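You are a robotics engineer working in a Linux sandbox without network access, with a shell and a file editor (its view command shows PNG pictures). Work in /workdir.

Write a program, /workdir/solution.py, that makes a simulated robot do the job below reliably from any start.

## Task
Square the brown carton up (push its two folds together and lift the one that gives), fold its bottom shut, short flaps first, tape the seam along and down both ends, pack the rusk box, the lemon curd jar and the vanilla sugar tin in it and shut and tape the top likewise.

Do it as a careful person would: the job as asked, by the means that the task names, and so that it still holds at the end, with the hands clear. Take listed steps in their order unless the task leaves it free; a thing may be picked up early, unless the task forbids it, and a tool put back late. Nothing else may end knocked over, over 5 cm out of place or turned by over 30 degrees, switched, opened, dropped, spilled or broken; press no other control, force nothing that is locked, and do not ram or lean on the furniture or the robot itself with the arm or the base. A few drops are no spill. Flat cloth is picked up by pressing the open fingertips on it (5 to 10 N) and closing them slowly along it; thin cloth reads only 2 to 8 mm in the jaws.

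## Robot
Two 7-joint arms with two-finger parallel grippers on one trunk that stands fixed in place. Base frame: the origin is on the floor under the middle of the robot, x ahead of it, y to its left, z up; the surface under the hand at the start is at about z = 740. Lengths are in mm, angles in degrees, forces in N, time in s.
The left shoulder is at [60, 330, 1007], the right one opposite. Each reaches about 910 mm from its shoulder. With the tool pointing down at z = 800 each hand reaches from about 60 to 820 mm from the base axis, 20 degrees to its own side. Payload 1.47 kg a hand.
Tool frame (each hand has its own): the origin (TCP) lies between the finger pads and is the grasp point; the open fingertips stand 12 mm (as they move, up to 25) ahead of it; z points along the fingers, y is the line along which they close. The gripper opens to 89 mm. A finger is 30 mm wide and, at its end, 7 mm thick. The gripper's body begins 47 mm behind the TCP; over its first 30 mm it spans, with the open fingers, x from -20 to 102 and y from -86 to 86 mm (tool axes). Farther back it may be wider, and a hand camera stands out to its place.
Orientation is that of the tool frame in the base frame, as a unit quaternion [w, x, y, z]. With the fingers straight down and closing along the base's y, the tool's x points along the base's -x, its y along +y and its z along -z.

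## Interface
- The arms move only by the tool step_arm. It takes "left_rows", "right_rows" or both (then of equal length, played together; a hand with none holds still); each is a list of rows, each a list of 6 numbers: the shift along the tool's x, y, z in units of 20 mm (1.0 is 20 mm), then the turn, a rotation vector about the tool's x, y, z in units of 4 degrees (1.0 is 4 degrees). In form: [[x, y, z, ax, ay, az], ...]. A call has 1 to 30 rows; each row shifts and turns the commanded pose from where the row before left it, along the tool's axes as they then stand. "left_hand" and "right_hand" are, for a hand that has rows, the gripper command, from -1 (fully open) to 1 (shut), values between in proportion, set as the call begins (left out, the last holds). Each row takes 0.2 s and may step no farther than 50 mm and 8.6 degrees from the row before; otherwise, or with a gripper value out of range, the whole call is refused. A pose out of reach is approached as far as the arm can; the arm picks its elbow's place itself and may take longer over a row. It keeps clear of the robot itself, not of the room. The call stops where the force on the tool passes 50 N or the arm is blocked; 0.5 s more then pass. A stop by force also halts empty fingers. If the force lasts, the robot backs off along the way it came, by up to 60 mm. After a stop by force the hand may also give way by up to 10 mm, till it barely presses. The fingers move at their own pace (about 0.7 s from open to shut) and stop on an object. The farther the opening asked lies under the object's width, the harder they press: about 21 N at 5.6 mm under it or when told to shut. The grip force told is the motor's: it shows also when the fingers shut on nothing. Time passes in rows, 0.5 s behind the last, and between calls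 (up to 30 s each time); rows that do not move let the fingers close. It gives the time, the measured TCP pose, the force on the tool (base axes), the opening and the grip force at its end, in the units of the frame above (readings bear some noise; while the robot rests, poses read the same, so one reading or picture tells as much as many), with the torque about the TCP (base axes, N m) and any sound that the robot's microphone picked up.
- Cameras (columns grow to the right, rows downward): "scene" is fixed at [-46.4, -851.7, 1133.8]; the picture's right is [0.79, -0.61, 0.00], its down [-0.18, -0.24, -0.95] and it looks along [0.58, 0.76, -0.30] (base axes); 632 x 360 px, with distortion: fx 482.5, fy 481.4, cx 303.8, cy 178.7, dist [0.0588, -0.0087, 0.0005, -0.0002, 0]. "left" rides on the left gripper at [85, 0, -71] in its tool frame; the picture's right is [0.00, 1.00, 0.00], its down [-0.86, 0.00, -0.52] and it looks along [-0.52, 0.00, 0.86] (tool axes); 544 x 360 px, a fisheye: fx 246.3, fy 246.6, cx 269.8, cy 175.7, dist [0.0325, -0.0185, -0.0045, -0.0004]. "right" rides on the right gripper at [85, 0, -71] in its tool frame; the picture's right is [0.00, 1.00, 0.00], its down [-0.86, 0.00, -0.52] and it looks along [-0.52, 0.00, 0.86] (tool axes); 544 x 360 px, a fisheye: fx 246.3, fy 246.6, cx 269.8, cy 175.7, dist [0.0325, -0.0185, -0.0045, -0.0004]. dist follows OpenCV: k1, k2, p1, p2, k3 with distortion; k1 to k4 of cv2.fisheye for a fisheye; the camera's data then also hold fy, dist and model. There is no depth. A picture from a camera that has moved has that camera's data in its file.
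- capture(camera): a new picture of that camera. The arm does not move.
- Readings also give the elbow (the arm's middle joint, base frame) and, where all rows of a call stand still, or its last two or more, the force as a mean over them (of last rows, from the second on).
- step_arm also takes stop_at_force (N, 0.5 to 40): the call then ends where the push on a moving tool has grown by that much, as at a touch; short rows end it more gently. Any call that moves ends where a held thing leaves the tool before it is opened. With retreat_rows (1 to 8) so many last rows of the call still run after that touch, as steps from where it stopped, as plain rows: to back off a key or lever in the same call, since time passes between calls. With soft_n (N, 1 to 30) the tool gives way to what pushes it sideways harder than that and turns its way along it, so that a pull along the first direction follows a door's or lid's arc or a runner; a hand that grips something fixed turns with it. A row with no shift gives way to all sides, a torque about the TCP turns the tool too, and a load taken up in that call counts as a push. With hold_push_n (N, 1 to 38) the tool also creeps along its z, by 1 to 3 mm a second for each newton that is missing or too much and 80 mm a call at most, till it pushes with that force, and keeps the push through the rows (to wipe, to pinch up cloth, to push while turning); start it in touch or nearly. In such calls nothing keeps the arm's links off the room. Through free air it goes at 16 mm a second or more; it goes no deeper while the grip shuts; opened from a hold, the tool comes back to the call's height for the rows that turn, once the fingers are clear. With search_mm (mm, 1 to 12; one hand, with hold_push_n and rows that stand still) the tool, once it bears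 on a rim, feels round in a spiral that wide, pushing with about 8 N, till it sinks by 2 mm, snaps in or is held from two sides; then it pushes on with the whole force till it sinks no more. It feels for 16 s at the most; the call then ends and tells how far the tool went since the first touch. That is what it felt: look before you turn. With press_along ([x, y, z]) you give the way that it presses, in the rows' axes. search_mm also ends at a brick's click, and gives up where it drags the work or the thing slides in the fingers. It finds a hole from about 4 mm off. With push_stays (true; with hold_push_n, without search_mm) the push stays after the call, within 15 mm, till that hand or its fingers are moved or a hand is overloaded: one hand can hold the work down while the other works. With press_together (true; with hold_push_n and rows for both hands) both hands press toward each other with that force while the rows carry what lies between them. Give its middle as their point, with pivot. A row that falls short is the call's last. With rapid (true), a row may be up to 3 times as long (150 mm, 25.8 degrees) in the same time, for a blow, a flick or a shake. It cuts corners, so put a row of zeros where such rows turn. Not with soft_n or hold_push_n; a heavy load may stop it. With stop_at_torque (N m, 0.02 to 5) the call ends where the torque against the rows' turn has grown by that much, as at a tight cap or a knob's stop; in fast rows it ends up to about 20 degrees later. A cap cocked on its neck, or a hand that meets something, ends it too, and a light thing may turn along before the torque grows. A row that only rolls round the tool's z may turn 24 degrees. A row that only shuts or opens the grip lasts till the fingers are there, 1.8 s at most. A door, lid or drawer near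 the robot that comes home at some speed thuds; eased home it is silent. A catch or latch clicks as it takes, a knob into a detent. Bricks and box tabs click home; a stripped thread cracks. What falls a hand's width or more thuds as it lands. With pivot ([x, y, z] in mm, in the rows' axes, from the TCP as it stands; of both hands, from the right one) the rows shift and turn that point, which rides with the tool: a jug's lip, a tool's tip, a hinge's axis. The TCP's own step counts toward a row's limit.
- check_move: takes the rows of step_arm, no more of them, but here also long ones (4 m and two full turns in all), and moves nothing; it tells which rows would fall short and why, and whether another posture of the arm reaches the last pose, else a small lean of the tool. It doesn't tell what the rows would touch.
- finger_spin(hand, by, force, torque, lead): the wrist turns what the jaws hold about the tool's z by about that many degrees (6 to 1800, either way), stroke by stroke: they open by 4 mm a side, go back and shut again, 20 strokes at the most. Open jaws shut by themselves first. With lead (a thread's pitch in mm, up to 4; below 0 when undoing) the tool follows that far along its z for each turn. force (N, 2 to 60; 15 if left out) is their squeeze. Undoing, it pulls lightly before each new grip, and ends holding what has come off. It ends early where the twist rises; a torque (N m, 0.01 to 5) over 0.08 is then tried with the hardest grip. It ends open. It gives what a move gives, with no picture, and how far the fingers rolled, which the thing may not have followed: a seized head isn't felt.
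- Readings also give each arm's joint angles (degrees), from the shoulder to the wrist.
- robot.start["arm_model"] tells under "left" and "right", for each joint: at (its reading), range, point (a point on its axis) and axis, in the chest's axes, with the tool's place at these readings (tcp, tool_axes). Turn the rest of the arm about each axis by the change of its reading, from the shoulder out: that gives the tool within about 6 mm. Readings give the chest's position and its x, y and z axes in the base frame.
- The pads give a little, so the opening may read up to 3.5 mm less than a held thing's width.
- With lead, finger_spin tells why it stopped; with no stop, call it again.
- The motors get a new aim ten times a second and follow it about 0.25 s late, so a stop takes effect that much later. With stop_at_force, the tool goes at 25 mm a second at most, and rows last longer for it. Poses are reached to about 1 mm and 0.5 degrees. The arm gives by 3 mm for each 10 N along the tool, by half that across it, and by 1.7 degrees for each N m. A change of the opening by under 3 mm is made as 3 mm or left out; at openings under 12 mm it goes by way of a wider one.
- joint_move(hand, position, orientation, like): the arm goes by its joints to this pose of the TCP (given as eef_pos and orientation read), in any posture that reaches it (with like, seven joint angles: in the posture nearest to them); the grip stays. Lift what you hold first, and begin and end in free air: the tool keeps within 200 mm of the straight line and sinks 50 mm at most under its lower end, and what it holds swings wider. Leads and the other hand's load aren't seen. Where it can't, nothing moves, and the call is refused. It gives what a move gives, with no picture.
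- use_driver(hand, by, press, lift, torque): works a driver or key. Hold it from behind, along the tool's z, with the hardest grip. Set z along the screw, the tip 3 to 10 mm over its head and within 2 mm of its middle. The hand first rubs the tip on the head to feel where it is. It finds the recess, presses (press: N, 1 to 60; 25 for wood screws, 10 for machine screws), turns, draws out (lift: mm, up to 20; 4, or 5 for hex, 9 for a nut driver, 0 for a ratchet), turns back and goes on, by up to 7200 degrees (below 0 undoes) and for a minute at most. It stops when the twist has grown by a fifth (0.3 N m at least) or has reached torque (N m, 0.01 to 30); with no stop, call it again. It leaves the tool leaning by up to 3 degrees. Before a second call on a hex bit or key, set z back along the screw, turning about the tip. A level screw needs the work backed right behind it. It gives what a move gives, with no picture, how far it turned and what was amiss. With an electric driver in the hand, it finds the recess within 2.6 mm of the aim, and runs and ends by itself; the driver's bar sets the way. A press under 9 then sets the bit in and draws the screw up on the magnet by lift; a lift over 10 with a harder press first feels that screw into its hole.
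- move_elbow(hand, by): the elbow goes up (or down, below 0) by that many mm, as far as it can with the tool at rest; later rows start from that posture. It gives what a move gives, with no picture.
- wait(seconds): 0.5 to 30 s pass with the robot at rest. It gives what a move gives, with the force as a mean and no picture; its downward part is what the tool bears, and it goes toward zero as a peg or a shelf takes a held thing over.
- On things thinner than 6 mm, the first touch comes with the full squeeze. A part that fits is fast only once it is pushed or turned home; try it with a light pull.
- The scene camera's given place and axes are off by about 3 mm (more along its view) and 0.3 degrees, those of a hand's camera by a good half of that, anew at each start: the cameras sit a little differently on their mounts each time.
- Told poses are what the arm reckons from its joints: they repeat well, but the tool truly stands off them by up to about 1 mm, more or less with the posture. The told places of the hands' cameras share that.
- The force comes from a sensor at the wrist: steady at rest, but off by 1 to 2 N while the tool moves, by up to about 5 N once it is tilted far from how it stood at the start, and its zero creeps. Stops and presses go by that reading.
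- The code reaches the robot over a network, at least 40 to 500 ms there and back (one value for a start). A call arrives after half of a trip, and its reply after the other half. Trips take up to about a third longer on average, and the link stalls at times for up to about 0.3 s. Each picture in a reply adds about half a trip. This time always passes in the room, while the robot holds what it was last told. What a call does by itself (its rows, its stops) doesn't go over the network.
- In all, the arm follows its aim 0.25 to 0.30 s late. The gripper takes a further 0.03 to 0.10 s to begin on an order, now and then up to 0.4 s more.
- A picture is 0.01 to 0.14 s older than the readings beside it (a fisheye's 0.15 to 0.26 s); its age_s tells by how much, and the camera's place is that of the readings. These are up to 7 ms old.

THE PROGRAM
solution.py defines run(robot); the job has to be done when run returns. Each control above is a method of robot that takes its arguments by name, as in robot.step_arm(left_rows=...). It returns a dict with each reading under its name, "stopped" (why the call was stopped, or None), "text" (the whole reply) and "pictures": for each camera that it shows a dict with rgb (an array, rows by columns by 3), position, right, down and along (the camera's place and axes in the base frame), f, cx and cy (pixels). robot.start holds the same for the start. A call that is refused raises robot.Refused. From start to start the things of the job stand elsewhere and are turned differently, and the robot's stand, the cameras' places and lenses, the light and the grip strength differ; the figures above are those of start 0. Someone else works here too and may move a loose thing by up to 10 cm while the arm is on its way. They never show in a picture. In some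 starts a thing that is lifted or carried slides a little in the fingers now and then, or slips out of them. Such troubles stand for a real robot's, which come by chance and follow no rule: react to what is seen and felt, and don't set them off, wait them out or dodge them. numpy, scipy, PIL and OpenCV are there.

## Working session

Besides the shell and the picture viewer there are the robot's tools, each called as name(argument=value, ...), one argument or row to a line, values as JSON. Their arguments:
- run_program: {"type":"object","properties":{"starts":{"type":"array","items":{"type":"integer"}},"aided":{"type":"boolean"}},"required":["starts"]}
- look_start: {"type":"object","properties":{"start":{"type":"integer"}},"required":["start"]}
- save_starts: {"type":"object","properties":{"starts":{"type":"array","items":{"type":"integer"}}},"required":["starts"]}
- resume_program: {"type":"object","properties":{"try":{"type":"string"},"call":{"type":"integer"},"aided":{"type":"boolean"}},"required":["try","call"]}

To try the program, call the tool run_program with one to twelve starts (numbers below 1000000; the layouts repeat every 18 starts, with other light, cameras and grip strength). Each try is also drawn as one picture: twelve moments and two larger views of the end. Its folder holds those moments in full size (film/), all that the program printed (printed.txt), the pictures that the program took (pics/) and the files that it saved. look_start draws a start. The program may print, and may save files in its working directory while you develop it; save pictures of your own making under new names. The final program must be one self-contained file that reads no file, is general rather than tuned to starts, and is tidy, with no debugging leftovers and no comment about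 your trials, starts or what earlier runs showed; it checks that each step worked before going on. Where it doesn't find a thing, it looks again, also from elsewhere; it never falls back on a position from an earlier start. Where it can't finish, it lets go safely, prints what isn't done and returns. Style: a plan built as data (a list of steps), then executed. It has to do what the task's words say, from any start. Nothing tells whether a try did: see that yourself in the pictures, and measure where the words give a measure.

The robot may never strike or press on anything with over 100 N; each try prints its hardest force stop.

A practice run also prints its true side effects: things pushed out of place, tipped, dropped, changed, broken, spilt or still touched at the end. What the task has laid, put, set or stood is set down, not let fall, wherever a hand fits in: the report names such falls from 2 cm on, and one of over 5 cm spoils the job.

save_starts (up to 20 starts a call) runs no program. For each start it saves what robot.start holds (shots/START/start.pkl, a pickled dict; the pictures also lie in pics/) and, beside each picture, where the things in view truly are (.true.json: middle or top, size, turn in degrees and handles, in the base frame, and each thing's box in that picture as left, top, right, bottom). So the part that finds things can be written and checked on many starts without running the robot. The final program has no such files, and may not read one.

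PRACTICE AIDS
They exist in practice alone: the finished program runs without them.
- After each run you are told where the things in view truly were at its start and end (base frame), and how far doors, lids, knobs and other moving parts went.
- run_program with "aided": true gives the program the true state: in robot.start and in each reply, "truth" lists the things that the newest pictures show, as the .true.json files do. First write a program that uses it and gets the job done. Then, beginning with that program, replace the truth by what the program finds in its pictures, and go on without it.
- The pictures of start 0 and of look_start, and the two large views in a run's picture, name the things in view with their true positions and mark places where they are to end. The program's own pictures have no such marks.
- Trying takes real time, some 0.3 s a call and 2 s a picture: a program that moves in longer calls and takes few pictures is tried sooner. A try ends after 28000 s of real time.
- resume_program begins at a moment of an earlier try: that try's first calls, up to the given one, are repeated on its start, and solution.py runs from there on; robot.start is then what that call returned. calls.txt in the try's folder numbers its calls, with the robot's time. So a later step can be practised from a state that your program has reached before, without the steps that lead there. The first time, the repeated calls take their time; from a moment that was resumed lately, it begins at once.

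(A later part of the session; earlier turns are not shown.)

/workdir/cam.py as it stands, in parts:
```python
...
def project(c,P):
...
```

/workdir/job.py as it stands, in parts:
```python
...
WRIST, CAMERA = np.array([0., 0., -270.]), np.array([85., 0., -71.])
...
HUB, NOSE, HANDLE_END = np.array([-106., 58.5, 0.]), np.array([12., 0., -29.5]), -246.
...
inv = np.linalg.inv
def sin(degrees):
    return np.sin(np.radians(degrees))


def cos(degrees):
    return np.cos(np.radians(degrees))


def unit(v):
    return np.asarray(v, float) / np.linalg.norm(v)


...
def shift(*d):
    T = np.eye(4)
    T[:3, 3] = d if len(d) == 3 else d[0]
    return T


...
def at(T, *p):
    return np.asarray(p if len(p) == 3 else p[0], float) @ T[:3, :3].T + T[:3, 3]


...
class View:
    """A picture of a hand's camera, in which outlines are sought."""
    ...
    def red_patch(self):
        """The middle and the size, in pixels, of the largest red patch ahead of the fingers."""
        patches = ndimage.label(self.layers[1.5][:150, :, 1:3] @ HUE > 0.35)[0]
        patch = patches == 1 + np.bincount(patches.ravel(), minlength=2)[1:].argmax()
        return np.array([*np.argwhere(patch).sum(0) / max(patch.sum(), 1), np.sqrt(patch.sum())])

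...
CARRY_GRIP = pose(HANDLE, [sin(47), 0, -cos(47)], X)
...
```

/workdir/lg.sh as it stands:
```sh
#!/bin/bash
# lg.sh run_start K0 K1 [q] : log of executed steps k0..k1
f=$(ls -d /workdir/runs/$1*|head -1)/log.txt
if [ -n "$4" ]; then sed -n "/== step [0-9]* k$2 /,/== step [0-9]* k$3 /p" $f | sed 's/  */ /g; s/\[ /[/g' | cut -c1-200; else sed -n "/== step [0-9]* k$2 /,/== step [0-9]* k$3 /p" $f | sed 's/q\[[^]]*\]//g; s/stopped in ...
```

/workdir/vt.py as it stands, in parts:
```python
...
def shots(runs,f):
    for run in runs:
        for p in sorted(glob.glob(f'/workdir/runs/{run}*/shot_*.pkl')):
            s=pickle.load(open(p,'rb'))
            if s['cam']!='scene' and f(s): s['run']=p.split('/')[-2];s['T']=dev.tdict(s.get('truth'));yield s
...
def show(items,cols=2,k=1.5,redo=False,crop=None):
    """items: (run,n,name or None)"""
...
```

```bash
cd /workdir && ./lg.sh 067_start42 8 10 | head -40; ./lg.sh 067_start45 17 19 | head -70; sed -n 405,440p runs/067_start45/log.txt | sed 's/q\[[^]]*\]//g' | cut -c1-170; python -c "
from vt import *
show([('067_start42',131,None),('067_start42',137,None),('067_start42',138,None)],2,1.3)"
```

```text
== step 8 k8 (resume call 118) tape the bottom seam and both ends
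 #119 s9 r:[361 -235 1130] F[0.5 0.2 -0.3] w0 
 SEE#121 held shut 0.45 [428 -180 866] -106 err [-1.8 -0. -0.9] skew=-2 | bBf=88 fBf=90 lBf=90 lw=92 rBf=90 0.3s
 #122 s13 r:[588 -470 1030] F[0.5 -0.1 0.1] w0 
 #123 s4 r:[588 -469 993] F[0.1 0. 0.1] w0 
 SEE#125 tape gun 0.94 [842 -480 770] 5 | 0.1s
 SEE#125 upturned tape gun 0.48 [859 -418 770] 4 | 0.1s
 SEE#125 tape gun on edge 0.48 [837 -447 770] 4 | 0.1s
 #126 s7 r:[644 -466 881] F[-0.2 0.1 -0.4] w44 
 #127 s10 r:[644 -467 783] F[0.4 0.4 0. ] w44 
 #128 s12 r:[644 -466 768] F[0.4 0. 2.6] w44 S 11 (right hand): the force on the tool changed by as much as was asked; the
 #129 s1 r:[644 -466 768] F[0.7 -0.6 3.4] w22 
 #132 s4 r:[644 -466 795] F[0.8 -0.2 -4.2] w22 
 ! hands 69 at row 40/46 gun-left 24 at 36
 #133 s30 r:[427 -376 1140] F[0.4 -0.2 -4.3] w22 
 #134 s16 r:[474 -42 1134] F[1. -0.6 -3.9] w22 
 #135 s9 l:[418 -200 944] F[-1.5 2.5 12.4] w0 r:[465 -40 1054] F[0.1 -0.2 -4.4] w22 
TROUBLE the tape gun has slid in the fingers | [1213, 49] right_elbow: [217.9, -215, 1231.0] chest position: [0.1, 0.3, 1007.1] chest axes: [[1, 0, 0.
 TRUE [355, -162, 866.0] -105.0 90 bBf=88 btf=2 bw=88 fBf=90 ftf=-0 lBf=90 ltf=0 lw=92 rusk box:[429, 245, 770.0]96,0 lemon curd jar:[519, 239, 772.0]
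 TRUE [355, -162, 866.0] -105.0 90 bBf=88 btf=2 bw=88 fBf=90 ftf=-0 lBf=90 ltf=0 lw=92 rusk box:[429, 245, 770.0]96,0 lemon curd jar:[519, 239, 772.0]
Could not tape the bottom seam and both ends: the tape gun has slid in the fingers.
 #140 s4 l:[410 -192 996] F[-1. -0.6 -0.3] w0 
 #141 s7 r:[466 -41 1158] F[0.8 -0.1 -4.6] w22 
 ! hands 29 at row 4/45 gun-left 9 at 4
 #142 s30 r:[489 -458 958] F[1.3 -0.4 -2.6] w22 
 #143 s15 r:[646 -467 798] F[0. -0.1 -1.7] w22 
 #144 s10 r:[646 -466 798] F[-0.3 0.1 -1.7] w22 S 3 (right hand): the force on the tool changed by as much as was asked; the 
 #145 s1 r:[646 -466 799] F[0.4 0.2 0.2] w44 
 #146 s2 r:[646 -465 868] F[0.3 0.4 0. ] w44 
 #147 s25 l:[401 501 1031] F[0.6 -0.1 0.1] w0 
 #148 s10 r:[400 -502 1031] F[0.6 0.1 -0.6] w44 
== step 6 k9 (resume call 148) have the tape gun at hand
== step 7 k10 (resume call 148) fold the long bottom flaps
== step 17 k17 (resume call 274) pack the vanilla sugar tin
 SEE#278 spread 0.56 [426 -206 793] -96 err [-4.3 3. -0.2] skew=2 long=-59 uneven=2 | btf=-52 ftf=-53 ltf=-0 lw=92 rtf=-0 1.3s
 SEE#278 vanilla sugar tin 0.00 [419 -129 748] -63 err [180. 113.8 0. ] | 0.0s
 #279 s13 r:[401 -500 1030] F[-1. -0.2 -0.6] w58 
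 #280 s13 l:[234 46 1031] F[0.3 0.1 0. ] w58 
 #281 t762 move0 l:[234 46 1030] F[0.5 0. -0.1] w58 
 #282 s3 l:[233 46 1000] F[0.2 0.2 0. ] w58 
 SEE#284 vanilla sugar tin 0.98 [299 46 750] 0 err [-0.5 2.8 0. ] | 0.0s
 #285 s13 l:[400 500 1033] F[0.7 -0.2 -0.1] w58 
 #286 t772 move0 l:[400 499 1032] F[0.3 -0.2 0. ] w58 
 #287 s19 r:[304 44 986] F[-1.5 -0.3 -0.4] w76 
 #288 s12 r:[303 43 876] F[-1.2 -0.2 -0.4] w76 
 SEE#290 vanilla sugar tin 0.97 [298 45 750] 0 err [0.3 1.5 0. ] | 0.0s
 #291 s3 r:[302 43 828] F[-1.3 0. -0.7] w76 
 #292 s7 r:[302 42 793] F[-1.3 -0.5 -0.9] w76 
 #293 s1 r:[302 42 793] F[-1.4 -0.5 -0.7] w47 
 #294 s1 r:[302 42 793] F[-1.3 -0.6 -0.7] w70 
TROUBLE the fingers missed the vanilla sugar tin | [1319, 290] allow a turn about the tool's z of: [110, -290.0] chest position: [0, 0.1, 1007.1] ches
 TRUE [499, -218, 792.0] -96.0 90 bBf=90 btf=-52 bw=88 fBf=90 ftf=-53 lBf=90 ltf=-0 lw=92 rBf=90 rw=92 rusk box:[429, -206, 764.0]-7,0 lemon curd jar:
 TRUE [499, -218, 792.0] -96.0 90 bBf=90 btf=-52 bw=88 fBf=90 ftf=-53 lBf=90 ltf=-0 lw=92 rBf=90 rw=92 rusk box:[429, -206, 764.0]-7,0 lemon curd jar:
Could not pack the vanilla sugar tin: the fingers missed the vanilla sugar tin.
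 #297 s11 l:[400 499 1047] F[0.3 -0.1 0. ] w58 r:[306 41 1000] F[-1. -0.2 -1. ] w70 
 #298 s7 l:[399 501 1030] F[0.6 -0.1 -0.1] w58 
 #299 s19 r:[400 -500 1032] F[-1.2 0. -0.8] w70 
== step 17 k18 (resume call 299) pack the vanilla sugar tin
 #300 s15 r:[361 -198 1130] F[-1.2 -0.3 -0.5] w70 
 SEE#302 spread 0.59 [426 -206 793] -96 err [-3.9 3.3 -0.4] skew=3 long=-58 uneven=-1 | btf=-52 ftf=-53 ltf=-0 lw=92 rtf=-0 1.1s
 SEE#302 vanilla sugar tin 0.82 [398 48 748] -63 err [-0.5 2.4 0. ] | 0.0s
 #303 s13 r:[399 -500 1030] F[-1.3 0.1 -0.5] w70 
 #304 s13 l:[232 46 1028] F[0. 0.1 -0.2] w58 
 #305 t819 move0 l:[232 46 1028] F[0.2 0.1 0.1] w58 
 #306 s3 l:[231 46 999] F[0.4 -0.3 0. ] w58 
 SEE#308 vanilla sugar tin 0.82 [400 47 750] 0 err [-0.2 3.5 0. ] | 0.0s
 #309 s7 l:[333 46 1029] F[0.3 -0.1 0.1] w58 
 #310 s3 l:[333 46 1000] F[0.5 -0.1 0.1] w58 
 SEE#312 vanilla sugar tin 0.98 [399 48 750] 0 err [-0.5 2.9 0. ] | 0.0s
 #313 s13 l:[402 500 1031] F[0.4 -0.3 0.6] w58 
 #314 t835 move0 l:[402 500 1031] F[0. -0.3 0.3] w58 
 #315 s19 r:[402 45 989] F[-1.1 -0.3 -0.4] w76 
 #316 s12 r:[402 45 879] F[-1.6 0.2 -0.3] w76 
 SEE#318 vanilla sugar tin 0.97 [397 47 750] 0 err [0.3 1.2 0. ] | 0.0s
 #319 s1 r:[402 45 879] F[-1.6 0.1 -0.7] w0 
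 #320 s4 r:[392 52 827] F[-1.3 -0.2 -0.4] w0 
 #321 s13 r:[393 51 818] F[-1.4 -0.3 -0.3] w0 S 10 (right hand): the force on the tool changed by as much as was asked; the
 #322 s2 r:[392 52 848] F[-1.3 -0.1 -0.6] w0 
 #323 s1 r:[391 52 848] F[-1.5 -0.6 -0.5] w76 
 #324 s2 r:[400 43 829] F[-1.6 -0.1 -0.4] w76 
 #325 s7 r:[400 44 793] F[-1.4 -0.2 -0.4] w76 
 #326 s1 r:[401 43 794] F[-1.2 0.1 -0.3] w56 
 #327 s20 r:[418 -97 985] F[-1.1 0.3 -0.7] w45 S 18 (right hand): the held thing left the tool; the commanded pose is now th
TROUBLE the right hand lost what it held | [1321, 369, 362, 59, 235] , -0.0001], [0, 0.0001, 1.0]] heard: thud S 18 (right hand): the held thing left 
 TRUE [499, -219, 792.0] -96.0 90 bBf=90 btf=-52 bw=88 fBf=90 ftf=-52 lBf=90 ltf=1 lw=92 rtf=-0 rw=92 rusk box:[429, -206, 764.0]-7,0 lemon curd jar:[
 TRUE [499, -219, 792.0] -96.0 90 bBf=90 btf=-52 bw=88 fBf=90 ftf=-52 lBf=90 ltf=1 lw=92 rtf=-0 rw=92 rusk box:[429, -206, 764.0]-7,0 lemon curd jar:[
Could not pack the vanilla sugar tin: the right hand lost what it held.
 #330 s2 l:[401 500 1046] F[0.6 0.1 -0.2] w58 r:[420 -101 999] F[-1.4 -0.3 -0.8] w48 
 #331 s7 l:[400 500 1030] F[0.4 -0.2 -0.1] w58 
 #332 s13 r:[400 -500 1030] F[-1.2 -0.1 -0.5] w48 
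== step 17 k19 (resume call 332) pack the vanilla sugar tin
  #406 t1084 step13 r:[ 590 -621 1029] F[-1.9 0.1 -1.5] w0  
  #407 t1086 step4 r:[ 589 -621 994] F[-1.6 0.2 -1. ] w0  
   SEE#409 tape gun 0.83 [ 844 -629  770] 5  |  0.1s
   SEE#409 upturned tape gun 0.47 [ 859 -562  770] 5  |  0.1s
   SEE#409 tape gun on edge 0.49 [ 837 -599  770] 3  |  0.1s
  #410 t1091 step7 r:[ 646 -613 880] F[-1.5 0.4 -1. ] w44  
  #411 t1096 step10 r:[ 646 -614 783] F[-1.8 0.2 -0.9] w44  
  #412 t1099 step12 r:[ 646 -614 769] F[-2.1 0.5 1.6] w44  stopped in row 11 (right hand): the force on the tool changed by as much as was asked; the
  #413 t1100 step1 r:[ 646 -614 769] F[-2.8 0.5 2.4] w22  
  #416 t1104 step4 r:[ 647 -614 798] F[-1.6 0.5 -5. ] w22  
   ! hands 63 at row 40/43 gun-left 21 at 36
  #417 t1111 step30 r:[ 450 -343 1071] F[-1.6 -0.3 -5. ] w22  
  #418 t1115 step13 r:[ 453 -65 1063] F[-1.6 -0.1 -5.3] w22  
  #419 t1117 step9 l:[ 421 -233 870] F[-1.6 6.1 13.4] w0  r:[441 -65 983] F[-1.6 -0.3 -5.3] w22  
TROUBLE the tape gun has slid in the fingers | [1213, 49] right_elbow: [219.9, -243.9, 1243.0] chest position: [-0.2, 0.3, 1007.1] chest axes: [[1.0, 0.0, 0.0002], [0.0, 
   TRUE [501.0, -219.0, 792.0] -97.0 90 bBf=90 btf=90 bw=88 ftf=90 lBf=90 ltf=90 lw=92 rBf=90 rtf=90 rw=92 rusk box:[431.0, -206.0, 763.0]-7.0,0 lemon curd jar:[409.0, -2
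   TRUE [501.0, -219.0, 792.0] -97.0 90 bBf=90 btf=90 bw=88 ftf=90 lBf=90 ltf=90 lw=92 rBf=90 rtf=90 rw=92 rusk box:[431.0, -206.0, 763.0]-7.0,0 lemon curd jar:[409.0, -2
Could not tape the top seam and both ends: the tape gun has slid in the fingers.
  #424 t1123 step8 l:[ 414 -226 997] F[0.9 0.3 0.1] w0  
  #425 t1125 step7 r:[ 442 -66 1085] F[-1.5 0.1 -5.3] w22  
   ! hands 2 at row 4/42 gun-left 5 at 6
  #426 t1132 step30 r:[ 542 -523 942] F[-5.4 3.1 11.2] w22  
  #427 t1134 step12 r:[ 573 -563 940] F[-0.6 -0.6 -5.4] w22  stopped in row 5 (right hand): the force on the tool passed its limit at 56 N (the reading
While letting go: stopped in row 5 (right hand): the force on the tool passed its limit at 56 N (the readings are from after the stop); the commanded pose is now the meas
  #428 t1135 step2 l:[ 407 -220 1008] F[0.4 0.5 0.2] w0  
  #429 t1138 step10 r:[ 571 -564 1086] F[-1.3 0.2 -5.4] w22  
  #430 t1144 step30 r:[ 604 -572 899] F[-0.1 -0.1 -7.1] w22  stopped in row 29 (right hand): the force on the tool passed its limit at 61 N (the readin
While letting go: stopped in row 29 (right hand): the force on the tool passed its limit at 61 N (the readings are from after the stop); the commanded pose is now the mea
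  #431 t1146 step2 l:[ 401 -213 1020] F[0.6 0.6 0.1] w0  
  #432 t1149 step13 r:[ 605 -570 1092] F[-1.3 0.4 -5.1] w22  
  #433 t1156 step30 r:[ 597 -579 890] F[-4.9 2.9 25.4] w22  
While letting go: the right hand fell short by 31 mm and 2 degrees.
== step 20 k25 (resume call 433) have the tape gun at hand
  #434 t1159 step10 r:[ 590 -618 1030] F[-1.2 0.3 -5.2] w22  
TROUBLE the right hand fell short by 24 mm and 2 degrees | [887, 810, 809, 658, 638, 369, 362, 59, 250] chest position: [0.1, -0.1, 1007.1] chest axes: [[1.0, 0.0, -0.000
   TRUE [441.0, -622.0, 792.0] 145.0 90 bBf=90 btf=51 bw=88 ftf=31 lBf=90 ltf=89 lw=92 rBf=90 rtf=88 rw=92 rusk box:[487.0, -578.0, 764.0]-127.0,0 lemon curd jar:[424.0, 
```

View /workdir/tmp/v.png

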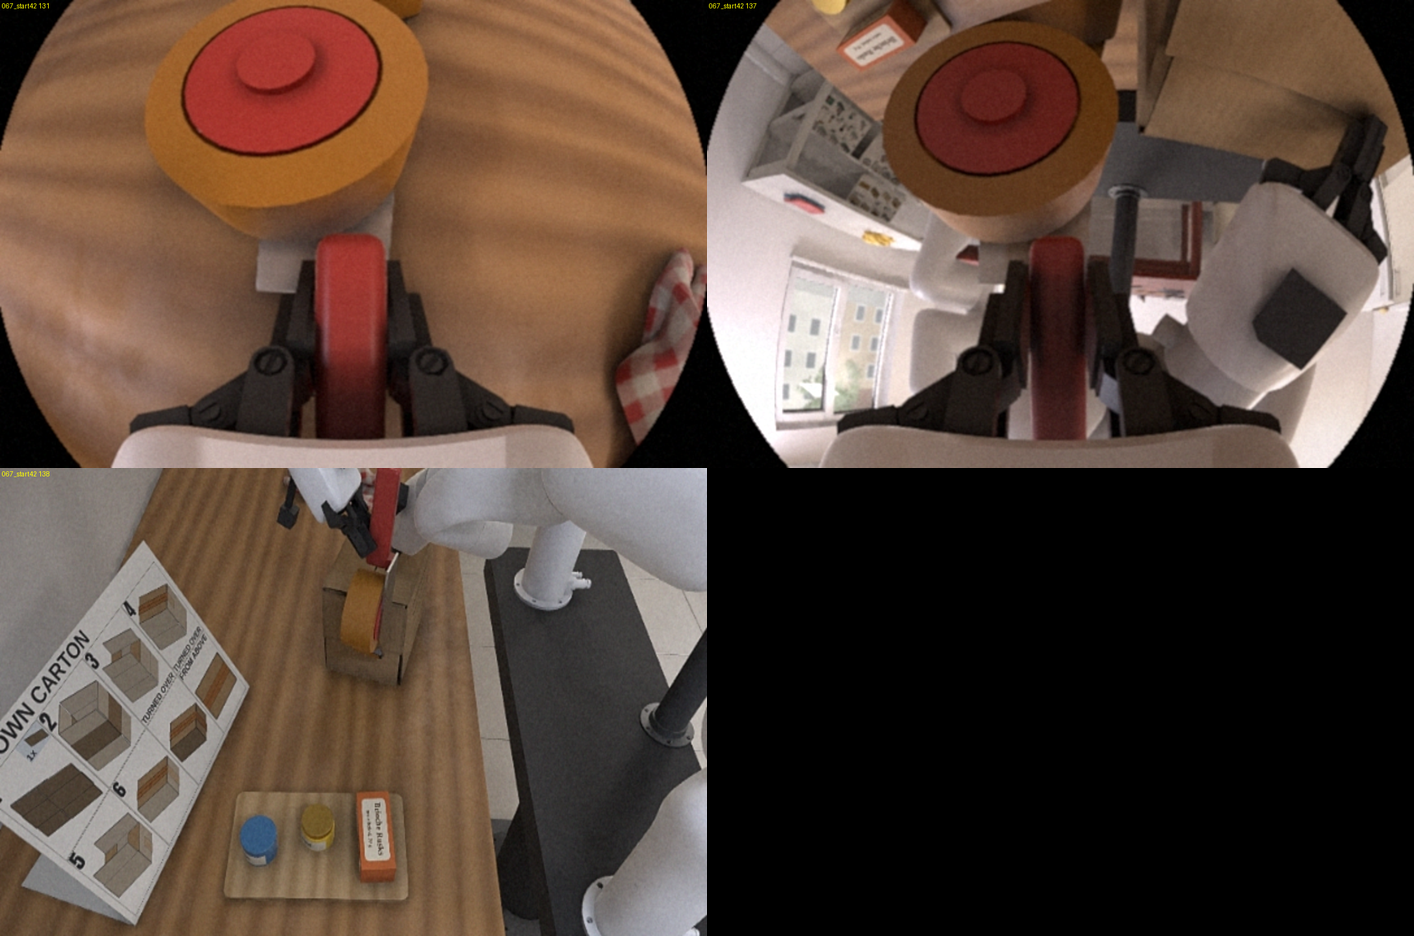

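```bash
cd /workdir && cat > tmp/slide.py <<'E'
import sys;sys.path.insert(0,'/workdir')
from vt import *
from scipy import optimize
def disc(pic,T):
    a=np.arange(0,360,10.);P=at(T,HUB+26*Z+37*np.stack([cos(a),sin(a),0*a],-1))
    uv=cam.project(pic,P).astype(np.float32);m=cv2.moments(uv)
    return np.array([m['m01']/m['m00'],m['m10']/m['m00'],np.sqrt(m['m00'])])
def tool_of(pic):
    R=np.column_stack([pic[a] for a in('right','down','along')]);C=np.column_stack([[0,1,0],unit([-.857,0,-.515]),unit([-.515,0,.857])])
    T=np.eye(4);T[:3,:3]=R@C.T;T[:3,3]=pic['position']-T[:3,:3]@CAMERA;return T
for s in shots(sys.argv[1:],lambda s:'lay_tape' in s['tag'] and abs(s['pic'].get('w',0)-22)<3):
    pic=s['pic'];seen=View(pic,22).red_patch();G=tool_of(pic)@inv(CARRY_GRIP)
    r=optimize.least_squares(lambda p:disc(pic,G@shift(p[0],0,p[1]))-seen,[0,0],diff_step=None,x_scale=10,jac='3-point',method='lm') if 0 else optimize.minimize(lambda p:((disc(pic,G@shift(p[0],0,p[1]))-seen)**2).sum(),[1.,1.],method='Nelder-Mead',options=dict(initial_simplex=[[0,0],[5,0],[0,5]]))
    print(s['run'],s['n'],seen.round(),r.x.round(1),(disc(pic,G@shift(r.x[0],0,r.x[1]))-seen).round(1))
E
python tmp/slide.py 067 065 060 059 058 057 | head -120
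```

```text
067_start36 136 [ 66. 217. 110.] [ 2.2 -3.7] [-0.3  3.1  1.4]
067_start36 142 [ 66. 216. 111.] [ 1.9 -3.2] [-0.3  3.1  1.3]
067_start36 363 [ 65. 215. 115.] [-0.5  0.5] [-0.4  3.1  1.3]
067_start36 369 [ 65. 214. 115.] [-0.8  0.9] [-0.4  3.1  1.3]
067_start37 122 [ 62. 217. 118.] [-1.7  3.4] [-0.  0.  0.]
067_start37 128 [ 62. 216. 118.] [-1.8  3.5] [-0.  0.  0.]
067_start37 348 [ 62. 217. 118.] [-1.2  3.3] [ 0.  -0.3 -0.1]
067_start37 354 [ 62. 217. 118.] [-1.5  3.6] [ 0.  -0.2 -0.1]
067_start38 125 [ 62. 217. 117.] [-0.8  2.3] [ 0.  -0.1 -0. ]
067_start38 131 [ 62. 217. 117.] [-0.9  2.7] [-0.   0.1  0. ]
067_start38 346 [ 63. 217. 118.] [-1.4  2.6] [ 0.  -0.3 -0.1]
067_start38 352 [ 61. 218. 114.] [2.  0.4] [-0.   0.3  0.1]
067_start39 125 [ 64. 214. 119.] [-3.2  4. ] [-0.2  1.9  0.8]
067_start39 131 [ 57. 216. 113.] [3.1 2. ] [-0.2  1.7  0.7]
067_start39 347 [ 64. 214. 119.] [-3.   4.2] [-0.2  1.6  0.7]
067_start39 353 [ 64. 214. 119.] [-3.   4.4] [-0.2  1.8  0.8]
067_start41 121 [ 63. 219. 117.] [-0.2  1.3] [ 0.2 -1.6 -0.7]
067_start41 127 [ 62. 219. 117.] [-0.3  1.7] [ 0.2 -1.4 -0.6]
067_start41 340 [ 62. 219. 117.] [-0.2  1.6] [ 0.2 -1.7 -0.7]
067_start41 346 [ 62. 219. 117.] [-0.2  1.8] [ 0.2 -1.5 -0.6]
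067_start42 131 [ 62. 216. 115.] [0.  1.8] [-0.2  1.6  0.7]
067_start42 137 [ 83. 223. 100.] [  5.1 -23.5] [-0.3  3.1  1.3]
067_start43 127 [ 63. 209. 117.] [-3.1  4.9] [-0.8  6.5  2.8]
067_start43 133 [ 63. 209. 118.] [-3.2  5.4] [-0.8  6.4  2.8]
067_start43 349 [ 65. 208. 118.] [-4.1  5.4] [-0.9  7.3  3.2]
067_start43 355 [ 64. 208. 119.] [-4.2  5.8] [-0.8  6.7  2.9]
067_start44 137 [ 63. 218. 110.] [ 4.1 -3.7] [-0.2  1.8  0.8]
067_start44 143 [ 63. 218. 110.] [ 4.  -3.7] [-0.2  1.9  0.8]
067_start44 361 [ 63. 218. 111.] [ 3.  -2.6] [-0.2  1.9  0.8]
067_start44 367 [ 63. 218. 111.] [ 3.  -2.6] [-0.2  2.   0.9]
067_start45 133 [ 65. 215. 119.] [-3.2  3.5] [-0.1  0.9  0.4]
067_start45 139 [ 64. 215. 120.] [-3.4  4. ] [-0.1  0.8  0.4]
067_start45 415 [ 66. 216. 120.] [-3.8  3.3] [ 0.  -0.3 -0.1]
067_start45 421 [ 87. 224. 103.] [  1.8 -22.5] [-0.1  1.1  0.4]
060_start1 114 [ 61. 217. 109.] [ 4.3 -2.5] [-0.3  2.8  1.2]
060_start1 120 [ 61. 217. 110.] [ 4.1 -2.3] [-0.3  2.6  1.2]
060_start1 348 [ 60. 218. 109.] [ 5.3 -3.1] [-0.2  1.9  0.8]
060_start1 354 [ 60. 218. 108.] [ 5.4 -3.4] [-0.3  2.2  1. ]
060_start14 113 [ 66. 216. 119.] [-3.   2.7] [-0.1  0.8  0.4]
060_start14 119 [ 66. 215. 119.] [-3.1  2.9] [-0.1  1.   0.4]
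060_start14 315 [ 66. 215. 119.] [-3.2  2.8] [-0.1  1.1  0.5]
060_start14 321 [ 57. 217. 114.] [2.3 2.4] [-0.1  0.6  0.3]
060_start15 120 [ 63. 213. 117.] [-2.   3.3] [-0.4  3.1  1.3]
060_start15 126 [ 63. 213. 117.] [-2.1  3.5] [-0.4  3.   1.3]
060_start15 331 [ 65. 213. 118.] [-2.8  3.5] [-0.4  3.2  1.4]
060_start15 337 [ 64. 213. 118.] [-3.   3.8] [-0.4  3.2  1.4]
060_start17 114 [ 64. 212. 116.] [-1.6  2.9] [-0.6  4.9  2.1]
060_start3 119 [ 62. 211. 118.] [-2.7  5.2] [-0.6  4.8  2.1]
060_start3 125 [ 62. 211. 118.] [-2.8  5.4] [-0.6  4.8  2.1]
060_start3 322 [ 64. 211. 119.] [-3.8  5. ] [-0.6  5.   2.2]
060_start3 328 [ 64. 210. 119.] [-4.1  5.4] [-0.6  5.1  2.2]
060_start6 119 [ 66. 215. 120.] [-4.1  4. ] [-0.1  1.2  0.5]
060_start6 125 [ 66. 214. 121.] [-4.3  4.2] [-0.2  1.3  0.6]
060_start6 327 [ 66. 214. 120.] [-4.1  3.8] [-0.2  1.6  0.7]
060_start6 333 [ 61. 216. 117.] [-1.   3.3] [-0.1  0.9  0.4]
059_start10 114 [ 65. 216. 115.] [-0.7  0.5] [-0.2  1.6  0.7]
059_start10 120 [ 64. 216. 116.] [-0.9  1. ] [-0.2  1.5  0.7]
059_start11 115 [ 63. 210. 117.] [-2.6  4.9] [-0.8  6.1  2.6]
059_start11 121 [ 62. 210. 118.] [-2.7  5.3] [-0.7  5.5  2.4]
059_start12 124 [ 64. 215. 114.] [0.3 0.3] [-0.4  3.   1.3]
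059_start12 130 [ 63. 215. 114.] [0.2 0.8] [-0.4  3.   1.3]
059_start13 121 [ 64. 211. 117.] [-2.7  3.9] [-0.6  4.8  2.1]
059_start13 127 [ 64. 212. 118.] [-2.7  4.2] [-0.5  4.3  1.9]
059_start7 116 [ 60. 217. 115.] [0.6 2.2] [-0.1  0.9  0.4]
059_start7 122 [ 60. 216. 115.] [0.7 2.3] [-0.1  1.1  0.5]
059_start7 176 [ 60. 216. 115.] [1.1 2.3] [-0.1  1.1  0.5]
059_start7 229 [ 59. 217. 115.] [1.4 2.1] [-0.1  0.7  0.3]
059_start7 235 [ 59. 217. 115.] [1.4 2.3] [-0.1  0.9  0.4]
059_start8 120 [ 63. 217. 113.] [ 1.2 -0.7] [-0.1  1.   0.5]
059_start8 126 [ 63. 217. 114.] [ 1.  -0.2] [-0.1  1.1  0.5]
058_start0 117 [ 63. 216. 116.] [-0.6  1.5] [-0.2  1.7  0.7]
058_start0 123 [ 63. 216. 116.] [-0.6  1.7] [-0.2  1.7  0.7]
058_start16 134 [ 63. 215. 123.] [-4.8  6.5] [-0.   0.2  0.1]
058_start16 140 [ 63. 214. 123.] [-5.   6.7] [-0.   0.3  0.1]
058_start2 111 [ 62. 215. 117.] [-1.4  3.7] [-0.2  1.7  0.7]
058_start2 117 [ 62. 215. 118.] [-1.7  4.2] [-0.2  1.7  0.8]
058_start4 119 [ 67. 211. 116.] [-2.8  1.8] [-0.6  5.5  2.4]
058_start4 125 [ 67. 211. 117.] [-3.   2.1] [-0.6  5.4  2.3]
058_start4 186 [ 67. 212. 116.] [-2.8  1.8] [-0.6  5.2  2.2]
058_start4 192 [ 67. 212. 117.] [-3.   2.1] [-0.6  5.2  2.2]
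058_start5 123 [ 64. 211. 118.] [-2.9  4.3] [-0.6  5.2  2.2]
058_start5 129 [ 64. 211. 118.] [-3.1  4.5] [-0.6  5.2  2.2]
058_start9 116 [ 63. 219. 111.] [ 3.4 -3.5] [-0.1  0.8  0.4]
058_start9 122 [ 63. 219. 111.] [ 3.5 -3.4] [-0.1  0.6  0.3]
058_start9 183 [ 67. 218. 114.] [ 0.3 -2.2] [-0.   0.4  0.2]
058_start9 189 [ 66. 218. 114.] [ 0.1 -1.7] [-0.   0.4  0.2]
```

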